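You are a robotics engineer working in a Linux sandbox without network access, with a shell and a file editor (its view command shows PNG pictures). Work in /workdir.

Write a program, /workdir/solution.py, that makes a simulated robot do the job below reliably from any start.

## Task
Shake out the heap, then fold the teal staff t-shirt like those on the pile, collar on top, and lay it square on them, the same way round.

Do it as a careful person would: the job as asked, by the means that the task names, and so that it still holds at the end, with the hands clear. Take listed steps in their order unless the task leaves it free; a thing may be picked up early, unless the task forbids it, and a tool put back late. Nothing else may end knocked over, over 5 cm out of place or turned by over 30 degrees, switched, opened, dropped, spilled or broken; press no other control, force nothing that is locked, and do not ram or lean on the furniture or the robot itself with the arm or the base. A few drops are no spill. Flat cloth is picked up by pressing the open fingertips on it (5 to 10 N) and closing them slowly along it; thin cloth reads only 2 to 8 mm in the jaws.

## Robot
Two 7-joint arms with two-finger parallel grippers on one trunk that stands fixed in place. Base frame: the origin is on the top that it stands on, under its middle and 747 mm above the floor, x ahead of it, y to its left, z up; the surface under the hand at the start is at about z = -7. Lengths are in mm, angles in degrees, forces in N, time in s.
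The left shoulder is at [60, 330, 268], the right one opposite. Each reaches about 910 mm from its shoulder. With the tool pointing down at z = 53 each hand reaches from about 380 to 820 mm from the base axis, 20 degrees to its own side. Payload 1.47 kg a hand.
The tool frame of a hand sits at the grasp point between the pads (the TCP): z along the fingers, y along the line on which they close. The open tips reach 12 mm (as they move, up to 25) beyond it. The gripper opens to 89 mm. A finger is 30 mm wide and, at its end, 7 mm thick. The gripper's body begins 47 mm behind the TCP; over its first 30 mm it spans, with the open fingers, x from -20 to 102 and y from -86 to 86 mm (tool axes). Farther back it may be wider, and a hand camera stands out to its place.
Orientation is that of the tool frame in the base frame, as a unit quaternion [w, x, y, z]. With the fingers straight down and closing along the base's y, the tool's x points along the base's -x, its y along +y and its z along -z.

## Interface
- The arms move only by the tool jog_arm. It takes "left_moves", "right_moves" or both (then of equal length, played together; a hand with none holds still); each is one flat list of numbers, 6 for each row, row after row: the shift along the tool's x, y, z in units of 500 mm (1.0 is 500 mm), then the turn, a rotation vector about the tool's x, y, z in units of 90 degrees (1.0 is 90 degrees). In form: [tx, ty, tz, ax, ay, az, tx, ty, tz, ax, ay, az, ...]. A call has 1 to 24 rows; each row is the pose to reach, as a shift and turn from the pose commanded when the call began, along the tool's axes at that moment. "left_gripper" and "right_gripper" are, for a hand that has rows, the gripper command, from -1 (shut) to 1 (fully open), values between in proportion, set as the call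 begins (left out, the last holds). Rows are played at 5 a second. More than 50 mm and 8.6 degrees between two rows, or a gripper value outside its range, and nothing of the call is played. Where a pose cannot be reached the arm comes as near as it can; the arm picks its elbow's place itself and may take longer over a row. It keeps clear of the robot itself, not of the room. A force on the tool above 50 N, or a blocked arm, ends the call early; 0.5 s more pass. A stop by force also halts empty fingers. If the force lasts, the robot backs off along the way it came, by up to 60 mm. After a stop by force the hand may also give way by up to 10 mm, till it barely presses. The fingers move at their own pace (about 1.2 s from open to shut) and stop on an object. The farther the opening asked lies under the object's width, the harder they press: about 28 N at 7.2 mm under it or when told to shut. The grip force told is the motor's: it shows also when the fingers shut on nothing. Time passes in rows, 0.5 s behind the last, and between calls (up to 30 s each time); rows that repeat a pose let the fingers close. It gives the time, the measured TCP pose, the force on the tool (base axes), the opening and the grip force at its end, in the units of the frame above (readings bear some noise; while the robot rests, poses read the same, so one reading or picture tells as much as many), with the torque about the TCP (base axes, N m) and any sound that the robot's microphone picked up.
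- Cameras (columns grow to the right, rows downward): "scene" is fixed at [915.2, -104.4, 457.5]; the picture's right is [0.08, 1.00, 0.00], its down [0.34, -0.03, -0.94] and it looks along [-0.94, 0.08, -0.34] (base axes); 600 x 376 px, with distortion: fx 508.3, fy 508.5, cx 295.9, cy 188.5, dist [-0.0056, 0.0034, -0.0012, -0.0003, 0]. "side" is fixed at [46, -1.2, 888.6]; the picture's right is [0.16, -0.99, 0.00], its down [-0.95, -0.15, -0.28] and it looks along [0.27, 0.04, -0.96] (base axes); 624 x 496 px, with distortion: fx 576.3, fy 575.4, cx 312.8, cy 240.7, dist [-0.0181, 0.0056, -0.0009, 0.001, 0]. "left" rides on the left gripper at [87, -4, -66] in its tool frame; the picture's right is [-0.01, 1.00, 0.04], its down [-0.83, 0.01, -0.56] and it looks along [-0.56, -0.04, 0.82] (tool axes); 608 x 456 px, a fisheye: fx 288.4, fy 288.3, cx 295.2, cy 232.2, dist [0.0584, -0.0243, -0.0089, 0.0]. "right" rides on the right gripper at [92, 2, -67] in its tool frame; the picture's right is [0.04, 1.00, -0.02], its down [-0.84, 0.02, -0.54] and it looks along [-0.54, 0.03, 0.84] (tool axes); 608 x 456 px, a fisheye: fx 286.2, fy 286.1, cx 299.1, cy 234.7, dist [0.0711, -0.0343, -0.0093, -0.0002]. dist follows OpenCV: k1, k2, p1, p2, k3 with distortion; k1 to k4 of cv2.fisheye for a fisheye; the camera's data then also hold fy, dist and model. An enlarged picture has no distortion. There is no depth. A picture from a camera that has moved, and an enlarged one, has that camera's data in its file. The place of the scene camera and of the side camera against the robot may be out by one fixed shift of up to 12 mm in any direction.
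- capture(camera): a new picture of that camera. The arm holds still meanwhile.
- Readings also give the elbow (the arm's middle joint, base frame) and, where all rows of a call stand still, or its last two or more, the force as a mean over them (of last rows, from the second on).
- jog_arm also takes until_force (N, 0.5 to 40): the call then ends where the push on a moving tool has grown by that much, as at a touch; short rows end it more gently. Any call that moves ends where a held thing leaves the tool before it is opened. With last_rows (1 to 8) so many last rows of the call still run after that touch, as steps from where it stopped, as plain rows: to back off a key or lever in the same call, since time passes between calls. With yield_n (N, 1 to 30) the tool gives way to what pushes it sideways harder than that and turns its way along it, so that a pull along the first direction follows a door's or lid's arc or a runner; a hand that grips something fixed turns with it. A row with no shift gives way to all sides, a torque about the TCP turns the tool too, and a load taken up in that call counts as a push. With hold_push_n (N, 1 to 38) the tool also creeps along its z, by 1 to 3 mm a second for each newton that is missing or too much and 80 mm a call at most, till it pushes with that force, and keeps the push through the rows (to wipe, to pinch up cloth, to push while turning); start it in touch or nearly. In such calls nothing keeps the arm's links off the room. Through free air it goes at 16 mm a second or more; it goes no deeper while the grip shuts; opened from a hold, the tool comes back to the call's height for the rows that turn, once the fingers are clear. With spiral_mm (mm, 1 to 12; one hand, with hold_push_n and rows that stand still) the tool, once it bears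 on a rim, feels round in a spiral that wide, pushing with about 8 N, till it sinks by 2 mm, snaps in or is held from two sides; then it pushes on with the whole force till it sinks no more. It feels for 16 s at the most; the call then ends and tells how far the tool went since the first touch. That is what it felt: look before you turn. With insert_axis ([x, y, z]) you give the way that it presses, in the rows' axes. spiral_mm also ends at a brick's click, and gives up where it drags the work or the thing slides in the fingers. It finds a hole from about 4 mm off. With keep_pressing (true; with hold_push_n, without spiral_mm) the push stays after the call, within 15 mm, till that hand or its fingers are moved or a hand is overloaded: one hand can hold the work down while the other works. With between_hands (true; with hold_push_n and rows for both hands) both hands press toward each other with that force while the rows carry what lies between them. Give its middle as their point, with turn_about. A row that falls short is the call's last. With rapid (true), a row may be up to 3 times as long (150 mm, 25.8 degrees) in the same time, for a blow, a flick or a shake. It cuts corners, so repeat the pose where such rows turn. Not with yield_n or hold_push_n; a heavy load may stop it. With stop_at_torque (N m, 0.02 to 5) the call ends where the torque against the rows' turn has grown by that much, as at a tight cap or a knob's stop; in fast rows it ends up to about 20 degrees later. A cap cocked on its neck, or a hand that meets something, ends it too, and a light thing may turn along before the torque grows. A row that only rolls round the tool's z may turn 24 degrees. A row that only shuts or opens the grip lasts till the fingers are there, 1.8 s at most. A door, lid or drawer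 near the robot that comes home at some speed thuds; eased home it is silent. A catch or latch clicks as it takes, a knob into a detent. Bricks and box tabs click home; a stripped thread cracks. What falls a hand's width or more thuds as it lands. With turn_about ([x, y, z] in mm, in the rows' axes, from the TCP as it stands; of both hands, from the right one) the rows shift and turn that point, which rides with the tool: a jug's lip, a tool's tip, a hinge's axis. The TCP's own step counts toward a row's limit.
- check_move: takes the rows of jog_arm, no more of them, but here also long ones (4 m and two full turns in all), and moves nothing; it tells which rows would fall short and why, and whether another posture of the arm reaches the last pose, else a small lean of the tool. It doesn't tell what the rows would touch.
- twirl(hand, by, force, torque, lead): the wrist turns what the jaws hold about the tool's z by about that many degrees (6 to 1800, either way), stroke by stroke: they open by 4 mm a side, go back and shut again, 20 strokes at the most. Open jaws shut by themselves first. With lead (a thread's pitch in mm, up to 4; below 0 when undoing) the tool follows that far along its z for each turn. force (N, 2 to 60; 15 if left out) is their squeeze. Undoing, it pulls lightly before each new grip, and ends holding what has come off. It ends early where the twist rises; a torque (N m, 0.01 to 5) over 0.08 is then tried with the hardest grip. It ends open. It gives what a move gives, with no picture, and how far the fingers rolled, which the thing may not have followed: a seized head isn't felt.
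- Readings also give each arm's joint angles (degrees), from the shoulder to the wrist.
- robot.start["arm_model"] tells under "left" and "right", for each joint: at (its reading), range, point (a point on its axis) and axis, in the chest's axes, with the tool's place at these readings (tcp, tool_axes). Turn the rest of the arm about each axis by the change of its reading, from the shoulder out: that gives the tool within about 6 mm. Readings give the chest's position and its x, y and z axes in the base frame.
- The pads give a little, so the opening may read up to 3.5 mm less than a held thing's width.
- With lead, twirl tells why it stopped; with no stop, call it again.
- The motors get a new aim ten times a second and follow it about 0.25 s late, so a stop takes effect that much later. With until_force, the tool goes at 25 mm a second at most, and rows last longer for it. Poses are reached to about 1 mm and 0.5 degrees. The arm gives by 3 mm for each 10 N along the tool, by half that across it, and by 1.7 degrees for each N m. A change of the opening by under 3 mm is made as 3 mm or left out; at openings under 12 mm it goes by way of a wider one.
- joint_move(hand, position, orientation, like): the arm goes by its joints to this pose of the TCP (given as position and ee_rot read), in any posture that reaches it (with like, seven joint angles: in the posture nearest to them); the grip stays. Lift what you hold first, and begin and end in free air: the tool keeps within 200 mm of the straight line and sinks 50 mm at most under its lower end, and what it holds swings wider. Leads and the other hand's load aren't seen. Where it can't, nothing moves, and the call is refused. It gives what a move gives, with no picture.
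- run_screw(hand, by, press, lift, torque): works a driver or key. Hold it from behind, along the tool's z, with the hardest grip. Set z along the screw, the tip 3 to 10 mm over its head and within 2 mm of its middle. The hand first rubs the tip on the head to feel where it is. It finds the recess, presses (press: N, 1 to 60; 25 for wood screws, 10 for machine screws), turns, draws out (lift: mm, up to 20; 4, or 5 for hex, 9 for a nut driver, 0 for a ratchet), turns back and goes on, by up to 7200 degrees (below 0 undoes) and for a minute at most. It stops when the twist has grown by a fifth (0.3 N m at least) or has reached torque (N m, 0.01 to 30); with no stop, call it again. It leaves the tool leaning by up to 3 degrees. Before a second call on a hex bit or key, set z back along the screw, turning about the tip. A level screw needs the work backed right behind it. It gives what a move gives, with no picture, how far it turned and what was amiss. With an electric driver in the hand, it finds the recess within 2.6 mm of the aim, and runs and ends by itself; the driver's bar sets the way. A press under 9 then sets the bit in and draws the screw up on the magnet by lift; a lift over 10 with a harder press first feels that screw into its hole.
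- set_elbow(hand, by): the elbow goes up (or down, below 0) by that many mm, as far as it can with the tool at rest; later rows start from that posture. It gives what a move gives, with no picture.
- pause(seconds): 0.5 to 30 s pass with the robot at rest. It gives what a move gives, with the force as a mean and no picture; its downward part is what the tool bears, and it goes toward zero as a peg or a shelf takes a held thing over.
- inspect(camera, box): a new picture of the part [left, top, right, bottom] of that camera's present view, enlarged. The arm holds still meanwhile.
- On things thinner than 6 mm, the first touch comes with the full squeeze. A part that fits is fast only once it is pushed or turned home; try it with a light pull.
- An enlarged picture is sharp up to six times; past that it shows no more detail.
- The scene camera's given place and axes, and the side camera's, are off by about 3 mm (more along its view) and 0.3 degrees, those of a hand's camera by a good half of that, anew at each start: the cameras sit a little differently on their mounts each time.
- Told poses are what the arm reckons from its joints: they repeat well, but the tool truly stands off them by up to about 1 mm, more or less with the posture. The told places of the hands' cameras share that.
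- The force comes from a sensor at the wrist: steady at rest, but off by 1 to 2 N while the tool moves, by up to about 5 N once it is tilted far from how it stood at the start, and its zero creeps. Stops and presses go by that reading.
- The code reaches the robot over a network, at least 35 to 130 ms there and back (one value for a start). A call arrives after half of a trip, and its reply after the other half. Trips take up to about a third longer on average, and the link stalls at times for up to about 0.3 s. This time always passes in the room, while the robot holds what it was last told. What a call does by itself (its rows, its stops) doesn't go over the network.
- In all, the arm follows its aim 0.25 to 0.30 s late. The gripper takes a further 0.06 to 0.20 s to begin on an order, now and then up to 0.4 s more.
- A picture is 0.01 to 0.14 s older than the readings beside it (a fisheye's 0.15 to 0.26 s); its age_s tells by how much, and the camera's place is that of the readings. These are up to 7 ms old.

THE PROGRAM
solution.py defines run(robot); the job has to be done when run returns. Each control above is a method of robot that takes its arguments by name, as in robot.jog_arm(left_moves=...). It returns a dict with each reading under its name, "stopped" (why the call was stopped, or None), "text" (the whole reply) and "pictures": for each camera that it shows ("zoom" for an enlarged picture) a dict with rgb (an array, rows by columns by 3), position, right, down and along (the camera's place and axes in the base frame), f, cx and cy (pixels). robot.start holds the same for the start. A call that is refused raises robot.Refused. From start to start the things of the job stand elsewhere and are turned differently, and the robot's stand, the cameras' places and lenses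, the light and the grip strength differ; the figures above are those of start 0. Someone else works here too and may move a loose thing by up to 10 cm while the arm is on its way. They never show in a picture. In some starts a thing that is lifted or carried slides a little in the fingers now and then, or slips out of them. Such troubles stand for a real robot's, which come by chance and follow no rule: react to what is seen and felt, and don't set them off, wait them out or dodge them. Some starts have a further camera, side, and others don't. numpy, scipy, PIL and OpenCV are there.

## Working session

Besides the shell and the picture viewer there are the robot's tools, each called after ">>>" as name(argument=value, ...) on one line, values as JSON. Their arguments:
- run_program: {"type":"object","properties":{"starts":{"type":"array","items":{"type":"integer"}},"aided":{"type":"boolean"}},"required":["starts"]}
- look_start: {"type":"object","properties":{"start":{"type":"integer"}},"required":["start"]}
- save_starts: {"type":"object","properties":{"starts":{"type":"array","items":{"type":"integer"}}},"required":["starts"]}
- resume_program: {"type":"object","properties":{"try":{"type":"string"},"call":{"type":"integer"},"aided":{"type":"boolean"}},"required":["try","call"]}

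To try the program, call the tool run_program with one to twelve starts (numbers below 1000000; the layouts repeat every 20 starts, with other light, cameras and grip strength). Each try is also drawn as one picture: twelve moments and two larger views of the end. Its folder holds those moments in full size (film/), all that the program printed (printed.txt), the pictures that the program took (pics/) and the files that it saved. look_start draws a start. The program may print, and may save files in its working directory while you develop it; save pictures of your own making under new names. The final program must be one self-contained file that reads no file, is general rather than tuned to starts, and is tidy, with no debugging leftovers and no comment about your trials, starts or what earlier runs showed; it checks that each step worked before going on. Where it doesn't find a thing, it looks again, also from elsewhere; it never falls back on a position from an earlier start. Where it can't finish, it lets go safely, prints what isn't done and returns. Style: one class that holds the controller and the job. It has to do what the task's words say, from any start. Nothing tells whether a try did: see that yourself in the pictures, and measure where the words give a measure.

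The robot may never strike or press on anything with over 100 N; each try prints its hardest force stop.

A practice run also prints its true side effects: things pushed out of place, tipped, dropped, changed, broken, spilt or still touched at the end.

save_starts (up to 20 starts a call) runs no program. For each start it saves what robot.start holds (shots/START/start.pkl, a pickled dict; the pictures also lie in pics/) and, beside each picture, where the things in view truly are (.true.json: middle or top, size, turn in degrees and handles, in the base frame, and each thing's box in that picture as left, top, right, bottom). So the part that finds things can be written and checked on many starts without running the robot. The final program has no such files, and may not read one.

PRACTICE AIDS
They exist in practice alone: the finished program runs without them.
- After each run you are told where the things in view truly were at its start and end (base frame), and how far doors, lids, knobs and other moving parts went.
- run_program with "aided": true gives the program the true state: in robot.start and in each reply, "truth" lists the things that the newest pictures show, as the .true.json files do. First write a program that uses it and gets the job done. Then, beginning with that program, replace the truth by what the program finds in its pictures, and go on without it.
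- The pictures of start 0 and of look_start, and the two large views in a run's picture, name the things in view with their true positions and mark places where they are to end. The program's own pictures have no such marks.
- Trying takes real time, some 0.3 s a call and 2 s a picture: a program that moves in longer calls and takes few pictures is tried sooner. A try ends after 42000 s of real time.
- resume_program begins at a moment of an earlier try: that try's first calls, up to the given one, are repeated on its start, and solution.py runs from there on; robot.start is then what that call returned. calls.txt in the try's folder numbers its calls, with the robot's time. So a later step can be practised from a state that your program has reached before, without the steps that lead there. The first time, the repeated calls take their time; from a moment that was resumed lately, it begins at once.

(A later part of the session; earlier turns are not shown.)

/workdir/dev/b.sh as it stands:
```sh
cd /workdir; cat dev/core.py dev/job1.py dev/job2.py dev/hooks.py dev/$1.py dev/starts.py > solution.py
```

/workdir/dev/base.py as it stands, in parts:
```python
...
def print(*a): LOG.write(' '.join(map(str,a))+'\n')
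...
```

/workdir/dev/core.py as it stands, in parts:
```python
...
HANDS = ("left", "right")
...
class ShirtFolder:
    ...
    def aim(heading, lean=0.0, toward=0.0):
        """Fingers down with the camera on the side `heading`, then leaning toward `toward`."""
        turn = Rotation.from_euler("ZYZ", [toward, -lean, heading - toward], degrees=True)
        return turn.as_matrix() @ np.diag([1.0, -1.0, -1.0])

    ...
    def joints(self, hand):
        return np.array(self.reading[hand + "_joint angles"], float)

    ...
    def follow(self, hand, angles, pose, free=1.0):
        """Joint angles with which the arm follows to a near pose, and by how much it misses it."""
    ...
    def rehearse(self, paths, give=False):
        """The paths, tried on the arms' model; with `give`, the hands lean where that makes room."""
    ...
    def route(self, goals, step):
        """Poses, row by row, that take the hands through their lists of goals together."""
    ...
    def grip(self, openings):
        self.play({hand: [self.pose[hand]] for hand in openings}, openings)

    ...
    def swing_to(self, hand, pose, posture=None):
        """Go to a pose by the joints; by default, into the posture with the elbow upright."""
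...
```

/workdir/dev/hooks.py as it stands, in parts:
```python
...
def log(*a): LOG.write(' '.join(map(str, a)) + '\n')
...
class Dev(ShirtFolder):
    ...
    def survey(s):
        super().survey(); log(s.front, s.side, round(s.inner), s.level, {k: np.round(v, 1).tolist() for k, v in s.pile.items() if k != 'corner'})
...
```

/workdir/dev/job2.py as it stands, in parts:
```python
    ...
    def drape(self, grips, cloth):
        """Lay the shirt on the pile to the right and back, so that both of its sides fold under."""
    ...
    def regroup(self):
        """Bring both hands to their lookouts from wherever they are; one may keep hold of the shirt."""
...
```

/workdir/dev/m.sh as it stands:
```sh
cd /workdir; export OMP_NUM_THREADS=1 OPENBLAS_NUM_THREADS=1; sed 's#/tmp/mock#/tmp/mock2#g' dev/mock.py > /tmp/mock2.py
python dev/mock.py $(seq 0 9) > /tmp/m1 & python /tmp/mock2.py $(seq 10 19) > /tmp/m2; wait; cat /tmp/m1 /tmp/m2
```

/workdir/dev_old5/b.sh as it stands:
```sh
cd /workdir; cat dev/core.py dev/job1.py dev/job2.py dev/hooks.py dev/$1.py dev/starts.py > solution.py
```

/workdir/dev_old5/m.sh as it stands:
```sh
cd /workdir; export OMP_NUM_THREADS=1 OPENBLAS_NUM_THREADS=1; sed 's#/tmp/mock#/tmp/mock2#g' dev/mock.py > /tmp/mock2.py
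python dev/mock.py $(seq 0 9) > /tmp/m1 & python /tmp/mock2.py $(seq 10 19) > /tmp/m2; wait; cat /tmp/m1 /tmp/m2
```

```bash
cd /workdir; uniq -c runs/017_start89/log.txt | cut -c5-420 | tail -n +8; echo; uniq -c runs/017_start80/log.txt | cut -c5-420 | tail -n +8 | head -30
```

```text
  1 left_wrist_force: [-0.5, 0.2, 0.7]
  1 left_ft_torque: [-0.02, -0.01, 0.0]
  1 left_opening: 19.7
  1 left_finger_force: 0.1
  1 left_joint angles: [7.6, 20.5, 1.9, 128.7, -1.4, 30.8, 12.1]
  1 left_elbow: [210.0, 308.3, 524.0]
  1 right_position: [480.1, -269.8, 489.8]
  1 right_ee_rot: [0.0, 0.992, 0.002, 0.124]
  1 right_wrist_force: [0.0, -0.1, 0.0]
  1 right_ft_torque: [0.02, 0.0, 0.0]
  1 right_opening: 88.8
  1 right_finger_force: 0.1
  1 right_joint angles: [12.2, -15.6, -2.1, 93.7, -3.0, 88.0, 9.6]
  1 right_elbow: [33.0, -338.0, 563.9]
  1 left joints allow a turn about the tool's z of: [230.0, -210.0]
  1 chest position: [0.0, 0.0, 268.0]
  1 chest axes: [[1.0, 0.0, 0.0], [0.0, 1.0, 0.0], [0.0, 0.0, 1.0]]
  1 stopped in row 15 (left hand): the force on the tool changed by as much as was asked; the commanded pose now lies on the row's line, as far along as the to
  1 [#5 10s t=14] SHORT x L[530,238,23] F[-0.5,0.2,0.7] o19.7 R[472,-283,490] F[-0.0,-0.1,0.0] o88.8
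  1   t 16.8 [1, 1] [ 21.   3.  16.  71.  -5. 101.  38.] [  4. -10. -18.  84.  -1.  99. -16.]
  1 [#8 14s t=17] PILEMOVED [-2. -4.] -1.0 L[450,51,490] F[0.2,-0.0,-0.5] o88.8 R[451,-457,490] F[-0.1,0.0,-0.2] o88.8
  1 600.0 390.0 -293 [ 0.  0. -1.] {'middle': [386.1, -461.7], 'angle': 4.7, 'length': 336.7, 'width': 266.4, 'fill': 0.9, 'height': 45.0}
  1   t 19.1 [0, 1] [ 44. -13.   2. 141.   1.  52.  29.] [  4. -10. -18.  84.  -1.  99. -16.]
  1   t 21.3 [0, 1] [ 44. -13.   2. 141.   1.  52.  29.] [34. 26. -1. 92.  1. 62. 49.]
  1   t 23.4 [0, 0] [ 44. -13.   2. 141.   1.  52.  29.] [34. 26. -1. 92.  1. 62. 49.]
  1   t 28.0 [0, 1] [ 64.  15.  14.  80. 125.   3. -45.] [ 10.  -5. -16.  74.   6.  95. -12.]
  6    infeasible (26,)
  1   t 34.5 [1, 1] [ 58.  45.  27.  88.  67. -11.   3.] [ 17.   6. -11. 126. -35.  53.  22.]
  1   t 36.1 [0, 0] [61. 41. 19. 99. 69. -4.  7.] [ 28.  21.  -7. 122. -48.  61.  48.]
  1   t 37.9 [0, 1] [61. 41. 19. 99. 69. -4.  7.] [ 28.  21.  -7. 122. -48.  61.  48.]
  1   t 40.9 [1, 1] [ 63.  -7.   4. 131.  38.  17.  41.] [ 19. -10. -30.  84.  -4.  99. -14.]
  1   t 43.5 [1, 1] [ 44.   4.  -8.  70.  -3. 102.  37.] [ 19. -10. -30.  84.  -4.  99. -14.]
  1   t 45.3 [1, 0] [ 44.   4.  -8.  70.  -3. 102.  37.] [ 19. -10. -30.  84.  -4.  99. -14.]
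  1 [#19 43s t=45] OK x L[450,49,490] F[-0.0,-0.1,0.2] o88.8 R[450,-462,490] F[0.1,-0.1,-0.2] o88.8
  1   t 47.5 [0, 0] [ 47. -13.  -1. 141.  -0.  52.  30.] [ 19. -10. -30.  84.  -4.  99. -14.]
  1   t 49.7 [0, 0] [ 47. -13.  -1. 141.  -0.  52.  30.] [33. 26. -0. 92. -0. 62. 50.]
  1   t 51.8 [0, 0] [ 47. -13.  -1. 141.  -0.  52.  30.] [33. 26. -0. 92. -0. 62. 50.]
  1   t 56.5 [1, 0] [ 56.  15.  25.  82. 102.  -3. -25.] [ 11.  -6. -14.  72.   2.  97.  -9.]
  1   t 57.7 [0, 1] [ 71.  13.   6.  83. 103.   0. -21.] [ 11.  -6. -14.  72.   2.  97.  -9.]
  7    infeasible (26,)
  1   t 64.2 [0, 1] [ 66.  46.  16.  79.  96.  -7. -21.] [ 14.   3. -11. 127. -31.  53.  17.]
  1   t 66.0 [0, 0] [66. 40. 11. 97. 81. -0. -3.] [ 29.  20.  -8. 124. -48.  61.  48.]
  1   t 67.6 [0, 0] [66. 40. 11. 97. 81. -0. -3.] [ 29.  20.  -8. 124. -48.  61.  48.]
  1   t 70.6 [1, 1] [ 69.  -7.  -3. 131.  38.  18.  40.] [ 17. -10. -29.  84.  -4.  99. -14.]
  1   t 73.2 [0, 0] [ 50.   3. -14.  70.  -3. 101.  37.] [ 17. -10. -29.  84.  -4.  99. -14.]
  1   t 74.8 [0, 0] [ 50.   3. -14.  70.  -3. 101.  37.] [ 17. -10. -29.  84.  -4.  99. -14.]
  1 [#31 71s t=75] OK x L[450,48,490] F[-0.1,-0.1,0.5] o88.8 R[450,-461,490] F[0.2,-0.1,-0.2] o88.8
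  1   t 77.0 [1, 0] [ 46. -13.   0. 141.   0.  52.  29.] [ 17. -10. -29.  84.  -4.  99. -14.]
  1   t 79.9 [0, 1] [ 46. -13.   0. 141.   0.  52.  29.] [34. 26. -0. 92.  0. 62. 49.]
  1   t 82.7 [0, 1] [ 46. -13.   0. 141.   0.  52.  29.] [34. 26. -0. 92.  0. 62. 50.]
  1   t 87.3 [1, 1] [ 55.  19.  26.  79. 111.   0. -33.] [  8.  -4. -16.  74.   6.  97. -13.]
  1   t 88.6 [0, 1] [ 74.  17.   2.  81. 111.   6. -26.] [  8.  -4. -16.  74.   6.  97. -13.]
  6    infeasible (26,)
  1   t 95.6 [1, 1] [ 64.  44.  18.  87.  85.  -6. -10.] [ 17.   7.  -8. 127. -39.  54.  28.]
  1   t 97.0 [1, 1] [66. 40. 12. 97. 78. -1.  0.] [ 29.  21.  -8. 122. -47.  61.  47.]
  1   t 98.6 [1, 0] [66. 41. 12. 97. 78. -1.  0.] [ 29.  21.  -8. 122. -47.  61.  47.]
  1   t 101.6 [1, 1] [ 69.  -7.  -2. 131.  37.  17.  42.] [ 16. -10. -28.  84.  -4.  99. -14.]
  1   t 104.2 [0, 1] [ 50.   4. -14.  70.  -3. 102.  37.] [ 16. -10. -28.  84.  -4.  99. -14.]
  1   t 106.6 [0, 1] [ 50.   4. -14.  70.  -3. 102.  37.] [ 16. -10. -28.  84.  -4.  99. -14.]
  1 [#43 101s t=107] OK x L[450,48,490] F[0.1,0.2,0.1] o88.8 R[449,-462,490] F[0.1,0.1,0.1] o88.3

  1 left_wrist_force: [0.3, -0.1, 0.4]
  1 left_ft_torque: [0.01, 0.02, 0.01]
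  1 left_opening: 20.1
  1 left_finger_force: 0.0
  1 left_joint angles: [9.7, 21.4, -0.3, 128.1, 0.2, 30.5, 12.4]
  1 left_elbow: [213.0, 304.3, 521.9]
  1 right_position: [480.2, -269.8, 490.0]
  1 right_ee_rot: [0.002, 0.993, 0.001, 0.121]
  1 right_wrist_force: [0.1, 0.0, -0.2]
  1 right_ft_torque: [-0.01, 0.01, 0.0]
  1 right_opening: 88.9
  1 right_finger_force: 0.1
  1 right_joint angles: [9.4, -15.3, 0.1, 93.3, -2.4, 88.3, 9.1]
  1 right_elbow: [33.0, -333.9, 564.0]
  1 left joints allow a turn about the tool's z of: [230.0, -200.0]
  1 chest position: [-0.1, 0.0, 267.9]
  1 chest axes: [[1.0, 0.0, 0.0], [0.0, 1.0, 0.0], [0.0, 0.0, 1.0]]
  1 stopped in row 15 (left hand): the force on the tool changed by as much as was asked; the commanded pose now lies on the row's line, as far along as th
  1 [#5 10s t=14] SHORT x L[540,224,19] F[0.3,-0.1,0.4] o20.1 R[464,-296,490] F[0.1,-0.0,-0.2] o88.9
  1   t 17.0 [0, 0] [19. -4. 11. 80. -2. 99. 33.] [  5. -11.  -9.  86.  -1.  98.  -8.]
  1 [#8 13s t=17] PILEMOVED [-0. -2.] -0.4 L[450,89,490] F[0.1,-0.1,0.1] o88.9 R[450,-397,490] F[0.0,0.0,-0.2] o88.9
  1 610.0 378.0 -200 [ 0.  0. -5.] {'middle': [364.3, -398.1], 'angle': -15.7, 'length': 336.0, 'width': 265.2, 'fill': 0.9, 'height': 45.0}
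  1   t 19.4 [0, 0] [ 33. -28.   1. 154.   0.  54.  18.] [  5. -11.  -9.  86.  -1.  98.  -8.]
  1   t 21.4 [0, 0] [ 32. -28.   1. 154.   0.  54.  18.] [41. 40.  1. 70. -0. 70. 56.]
  1   t 23.4 [1, 0] [ 32. -28.   1. 154.   0.  54.  18.] [41. 40.  1. 70. -0. 69. 56.]
  1   t 27.9 [1, 1] [46.  1. 14. 91. 42. 44. 28.] [ 10.   5. -11.  60.   1. 105.  12.]
  1   t 34.2 [0, 1] [ 31.  35.  44. 106.  20.   8.  29.] [  9.   5.  -8. 117. -20.  64.  23.]
  1   t 36.4 [0, 1] [ 21.  36.  44. 118.  20.   9.  21.] [ 27.  35.  -6. 100. -34.  76.  51.]
  1   t 37.9 [0, 1] [ 21.  36.  44. 118.  20.   9.  21.] [ 27.  35.  -6. 100. -34.  76.  51.]
  1   t 40.7 [1, 1] [-16. -24.  55. 126.  60.  64.  -0.] [ 15. -11. -18.  87.  -3.  98.  -6.]
```

```bash
cd /workdir/dev && cat > mk3.py <<'EOF'
import os
class Job(Dev):
    def holds(s, h): return s.jaws[h] == 0
    def margins(s, hand, angles, other):
        m = super().margins(hand, angles, other); s.last = (hand, angles.round(), int(m.argmin()), round(m.min()))
        return m
    def feasible(s, *a):
        try: s.rehearse(s.route(*a), give=True)
        except Trouble as e:
            s.bad += 1
            if os.environ.get('V'): print(e, s.last)
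            return False
        return True
    def play(s, paths, *a, **k):
        if 'left' in paths and s.jaws['left'] == 0:
            q = s.joints('left')
            for p in paths['left']:
                n = s.follow('left', q, p)[0]; s.j6 = min(s.j6, n[5]); s.dq = max(s.dq, abs(n - q).max()); q = n
                if os.environ.get('V'): print(p[0].round(), (p[1][:, 2] * 100).round(), (p[1][:, 0] * 100).round(), q.round())
        return super().play(paths, *a, **k)
    def job(s):
        s.survey(); out = []
        for length, cloth in ((346, 352), (325, 362)):
            grips = {'left': 72 - length / 2, 'right': length / 2 - 35}; s.bad = 0; s.j6 = 99; s.dq = 0
            for h, p in (('left', [325, s.inner + 344, 30]), ('right', [554, min(s.inner + 272, 170), 30])): s.swing_to(h, (np.array(p, float), s.aim(-18)))
            s.grip(dict.fromkeys(HANDS, 0))
            try: s.drape(grips, cloth); out.append((s.bad, round(s.j6), round(s.dq)))
            except (Trouble, s.robot.Refused) as e: out.append(e); s.jaws = dict.fromkeys(HANDS, 50); s.regroup()
            if os.environ.get('V'): break
        log(out)
EOF
sh b.sh mk3; V=1 python mock.py 9; sh m.sh
```

```text
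[322.  69.  62.] [  -0.    0. -100.] [ 95. -31.  -0.] [ 44.  -1.   0. 151.   0.  31.  28.]
[320.  62.  95.] [  -0.    0. -100.] [ 95. -31.  -0.] [ 44.  -6.   1. 149.   0.  37.  29.]
[317.  54. 128.] [  -0.    0. -100.] [ 95. -31.  -0.] [ 45. -10.   2. 146.   0.  44.  30.]
[315.  47. 160.] [  -0.    0. -100.] [ 95. -31.  -0.] [ 45. -13.   2. 143.   1.  50.  30.]
[306.  17. 190.] [  -2.   -6. -100.] [ 97. -26.  -0.] [ 47. -14.   3. 139.   5.  53.  33.]
[297. -14. 221.] [ -3. -13. -99.] [ 98. -20.  -0.] [ 48. -14.   4. 135.   8.  55.  37.]
[288. -44. 251.] [ -4. -20. -98.] [ 99. -15.  -1.] [ 49. -14.   5. 131.  11.  56.  41.]
[279. -75. 282.] [ -3. -26. -96.] [100. -10.  -1.] [ 50. -14.   7. 126.  14.  56.  46.]
[ 270. -105.  312.] [ -2. -33. -94.] [100.  -4.  -1.] [ 50. -13.   8. 122.  15.  55.  51.]
[ 261. -135.  343.] [ -1. -39. -92.] [100.   1.  -1.] [ 51. -12.  10. 118.  16.  54.  56.]
[ 253. -166.  373.] [  2. -45. -89.] [100.   6.  -1.] [ 52. -10.  12. 113.  15.  52.  62.]
[ 244. -196.  404.] [  5. -51. -86.] [99. 11. -1.] [ 52.  -8.  14. 108.  13.  50.  69.]
[ 238. -217.  424.] [  9. -61. -79.] [99. 15. -0.] [ 53.  -9.  15. 110.  14.  42.  72.]
[ 233. -235.  442.] [ 13. -70. -71.] [98. 18.  0.] [ 53.  -9.  17. 112.  14.  33.  74.]
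[ 236. -255.  452.] [ 15. -75. -64.] [98. 18.  1.] [ 54.  -7.  17. 111.  14.  26.  74.]
[ 240. -274.  462.] [ 13. -83. -55.] [98. 17. -2.] [ 56.  -5.  16. 112.  23.  18.  67.]
[ 245. -295.  474.] [ 13. -88. -46.] [99. 16. -4.] [ 58.  -1.  16. 109.  32.  11.  59.]
[ 246. -306.  479.] [ 16. -91. -39.] [98. 18. -1.] [ 59.   1.  17. 109.  35.   4.  55.]
[ 247. -316.  483.] [ 19. -93. -33.] [98. 19.  1.] [ 59.   3.  19. 108.  41.  -2.  48.]
[ 252. -336.  494.] [ 13. -96. -24.] [99. 15. -6.] [49.  9. 32. 97. 78. -2. 11.]
[ 256. -356.  505.] [ 13. -98. -18.] [99. 13. -3.] [48. 14. 37. 88. 92. -4. -8.]
[ 257. -365.  509.] [ 15. -98. -11.] [99. 15.  0.] [ 58.  16.  24.  80. 126.  -2. -43.]
[ 258. -373.  513.] [ 17. -98.  -4.] [98. 17.  3.] [ 69.  16.   9.  78. 146.   3. -61.]
[ 261. -391.  522.] [ 17. -99.   3.] [99. 17.  3.] [ 71.  19.   5.  75. 152.   6. -65.]
the left hand can't reach [ 273. -458.  456.] ('left', array([  53.,   68.,  112.,   27.,   92.,  -38., -105.]), 14, -5)
the left hand can't reach [ 273. -458.  456.] ('left', array([  53.,   68.,  112.,   27.,   92.,  -38., -105.]), 14, -5)
the left hand can't reach [ 273. -458.  456.] ('left', array([  53.,   68.,  112.,   27.,   92.,  -38., -105.]), 14, -5)
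the left hand can't reach [ 273. -458.  456.] ('left', array([  53.,   68.,  112.,   27.,   92.,  -38., -105.]), 14, -5)
the left hand can't reach [ 273. -458.  456.] ('left', array([  53.,   68.,  112.,   27.,   92.,  -38., -105.]), 14, -5)
the left hand can't reach [ 273. -458.  456.] ('left', array([  53.,   68.,  112.,   27.,   92.,  -38., -105.]), 14, -5)
the left hand can't reach [ 273. -458.  456.] ('left', array([  53.,   68.,  112.,   27.,   92.,  -38., -105.]), 14, -5)
the left hand can't reach [ 273. -458.  456.] ('left', array([  53.,   68.,  112.,   27.,   92.,  -38., -105.]), 14, -5)
[ 265. -407.  505.] [ 14. -99.   2.] [99. 14.  0.] [ 68.  23.   9.  73. 146.   8. -60.]
[ 267. -422.  490.] [ 15. -99.  -5.] [99. 15.  1.] [ 67.  28.  13.  65. 137.   0. -54.]
[ 270. -439.  473.] [ 17. -98. -12.] [99. 16.  3.] [ 63.  36.  26.  57. 121.  -9. -48.]
[ 273. -447.  463.] [ 13. -99.  -6.] [99. 12.  6.] [ 67.  34.  16.  61. 131.   1. -53.]
[ 275. -455.  452.] [   8. -100.    0.] [99.  8.  9.] [ 67.  35.  12.  64. 136.  10. -58.]
[ 275. -463.  444.] [ 14. -99.  -2.] [99. 13.  7.] [ 70.  38.   9.  58. 141.   5. -61.]
[ 276. -472.  436.] [ 19. -98.  -5.] [98. 19.  5.] [ 74.  42.   5.  50. 145.  -1. -62.]
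[ 279. -488.  418.] [ 16. -99.  -1.] [98. 16.  6.] [ 75.  46.   2.  49. 148.   5. -63.]
[ 282. -505.  400.] [ 17. -98.   6.] [98. 17.  6.] [ 77.  50.  -4.  47. 159.  12. -69.]
[ 284. -517.  389.] [ 20. -97.  15.] [98. 21.  7.] [ 79.  53. -10.  46. 171.  18. -77.]
[ 286. -522.  384.] [ 12. -99.   9.] [99. 13.  6.] [ 76.  57.  -3.  39. 150.  13. -61.]
[ 289. -527.  379.] [   5. -100.    3.] [100.   5.   4.] [ 75.  59.   0.  37. 126.  13. -39.]
[ 292. -532.  374.] [  -3. -100.   -3.] [100.  -3.   2.] [ 75.  62.  -3.  35. 109.  17. -18.]
[ 292. -533.  368.] [  -2. -100.   -4.] [100.  -2.   2.] [ 75.  62.  -4.  35. 108.  17. -17.]
[ 292. -533.  361.] [  -2. -100.   -5.] [100.  -2.   1.] [ 75.  62.  -4.  35. 108.  17. -17.]
[ 292. -533.  355.] [  -2. -100.   -6.] [100.  -2.   1.] [ 75.  62.  -4.  36. 108.  17. -16.]
[ 292. -533.  336.] [  -2. -100.   -6.] [100.  -2.  -0.] [ 75.  62.  -2.  37. 111.  17. -21.]
[ 292. -533.  315.] [  -1. -100.   -8.] [100.  -1.  -1.] [ 74.  63.  -1.  38. 114.  17. -24.]
[ 290. -522.  303.] [ -1. -99. -15.] [100.  -0.  -4.] [ 75.  59.  -1.  46. 111.  16. -21.]
[ 289. -514.  292.] [ -3. -97. -24.] [100.  -2.  -6.] [ 76.  56.  -4.  51. 100.  17.  -9.]
[ 287. -501.  275.] [ -7. -94. -33.] [100.  -4.  -8.] [77. 53. -6. 57. 92. 20.  1.]
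[ 285. -488.  259.] [ -9. -91. -40.] [ 99.  -5. -10.] [77. 51. -8. 62. 89. 22.  5.]
[ 283. -475.  242.] [-10. -89. -44.] [ 99.  -5. -11.] [77. 49. -8. 66. 87. 23.  6.]
[ 280. -462.  225.] [-10. -89. -45.] [ 99.  -5. -13.] [77. 47. -7. 71. 91. 23.  1.]
[ 278. -448.  208.] [-10. -88. -47.] [ 99.  -4. -14.] [76. 45. -6. 75. 94. 22. -2.]
[ 275. -435.  191.] [-10. -87. -48.] [ 99.  -3. -15.] [76. 44. -5. 79. 96. 22. -6.]
[ 273. -422.  174.] [-11. -86. -50.] [ 99.  -3. -15.] [75. 43. -4. 82. 99. 22. -9.]
[ 271. -409.  157.] [-11. -85. -51.] [ 99.  -3. -16.] [ 74.  42.  -4.  85. 101.  22. -12.]
[ 269. -398.  145.] [-12. -83. -54.] [ 98.  -3. -17.] [ 74.  41.  -4.  87. 100.  23. -11.]
[ 267. -387.  133.] [-13. -81. -57.] [ 98.  -3. -18.] [74. 41. -4. 89. 98. 23. -9.]
[ 265. -376.  121.] [-15. -76. -63.] [ 98.  -3. -20.] [75. 40. -6. 91. 89. 24. -0.]
[ 263. -365.  109.] [-16. -74. -65.] [ 98.  -3. -21.] [75. 40. -6. 93. 88. 25.  0.]
[ 261. -354.   96.] [-15. -73. -67.] [ 98.  -1. -21.] [75. 40. -6. 95. 89. 24.  0.]
[ 259. -342.   83.] [-16. -71. -68.] [ 97.  -0. -22.] [75. 39. -5. 97. 90. 24. -1.]
[ 259. -342.   83.] [-16. -71. -68.] [ 97.  -0. -22.] [75. 39. -5. 97. 89. 24. -1.]
[ 259. -342.   83.] [-16. -71. -68.] [ 97.  -0. -22.] [75. 39. -5. 97. 89. 24. -1.]
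9 t 42 gap (9, 12, (17, 10)) j3 37 0 | [(8, -9, 37)]
0 t 64 gap (-7, 25, (12, 5)) j3 49 0 | [(0, -18, 12), (0, -19, 12)]
1 t 69 gap (10, 27, (17, 10)) j3 34 0 | [(0, -8, 18), (0, -9, 17)]
2 t 74 gap (11, 16, (17, 10)) j3 39 0 | [(0, -3, 21), (0, -4, 19)]
3 t 69 gap (12, 15, (17, 9)) j3 32 0 | [(0, -15, 16), (0, -15, 16)]
4 t 69 gap (15, 27, (17, 10)) j3 35 0 | [(0, 4, 14), (0, 5, 13)]
5 t 68 gap (20, 28, (13, 11)) j3 27 0 | [(0, 15, 14), (0, 16, 14)]
6 t 69 gap (14, 15, (17, 10)) j3 32 0 | [(0, 8, 13), (0, 8, 13)]
7 t 68 gap (20, 30, (13, 10)) j3 27 0 | [(0, 14, 13), (0, 14, 13)]
8 t 73 gap (15, 16, (17, 10)) j3 35 0 | [(0, 3, 12), (0, 0, 12)]
9 t 62 gap (9, 12, (17, 10)) j3 66 0 | [#29 3s t=62] TypeError("ShirtFolder.route() missing 1 required positional argument: 'step'")
10 t 68 gap (21, 30, (13, 10)) j3 26 0 | [(0, 16, 13), (0, 16, 13)]
11 t 68 gap (12, 27, (17, 10)) j3 31 0 | [(0, 4, 13), (0, 4, 13)]
12 t 74 gap (10, 16, (17, 10)) j3 38 0 | [(0, -1, 18), (0, -3, 17)]
13 t 68 gap (21, 18, (13, 10)) j3 31 0 | [(0, 9, 13), (0, 9, 13)]
14 t 68 gap (18, 27, (17, 10)) j3 25 0 | [(0, 8, 13), (0, 8, 13)]
15 t 68 gap (14, 15, (17, 10)) j3 31 0 | [(0, 6, 14), (0, 5, 14)]
16 t 72 gap (7, 26, (13, 12)) j3 58 0 | [#34 2s t=72] TypeError("ShirtFolder.route() missing 1 required positional argument: 'step'")
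17 t 68 gap (20, 18, (13, 10)) j3 25 0 | [(0, 10, 13), (0, 10, 13)]
18 t 69 gap (12, 27, (17, 10)) j3 33 0 | [(0, 2, 14), (0, 2, 14)]
19 t 69 gap (10, 27, (17, 10)) j3 33 0 | [(0, -12, 17), (0, -13, 16)]
```

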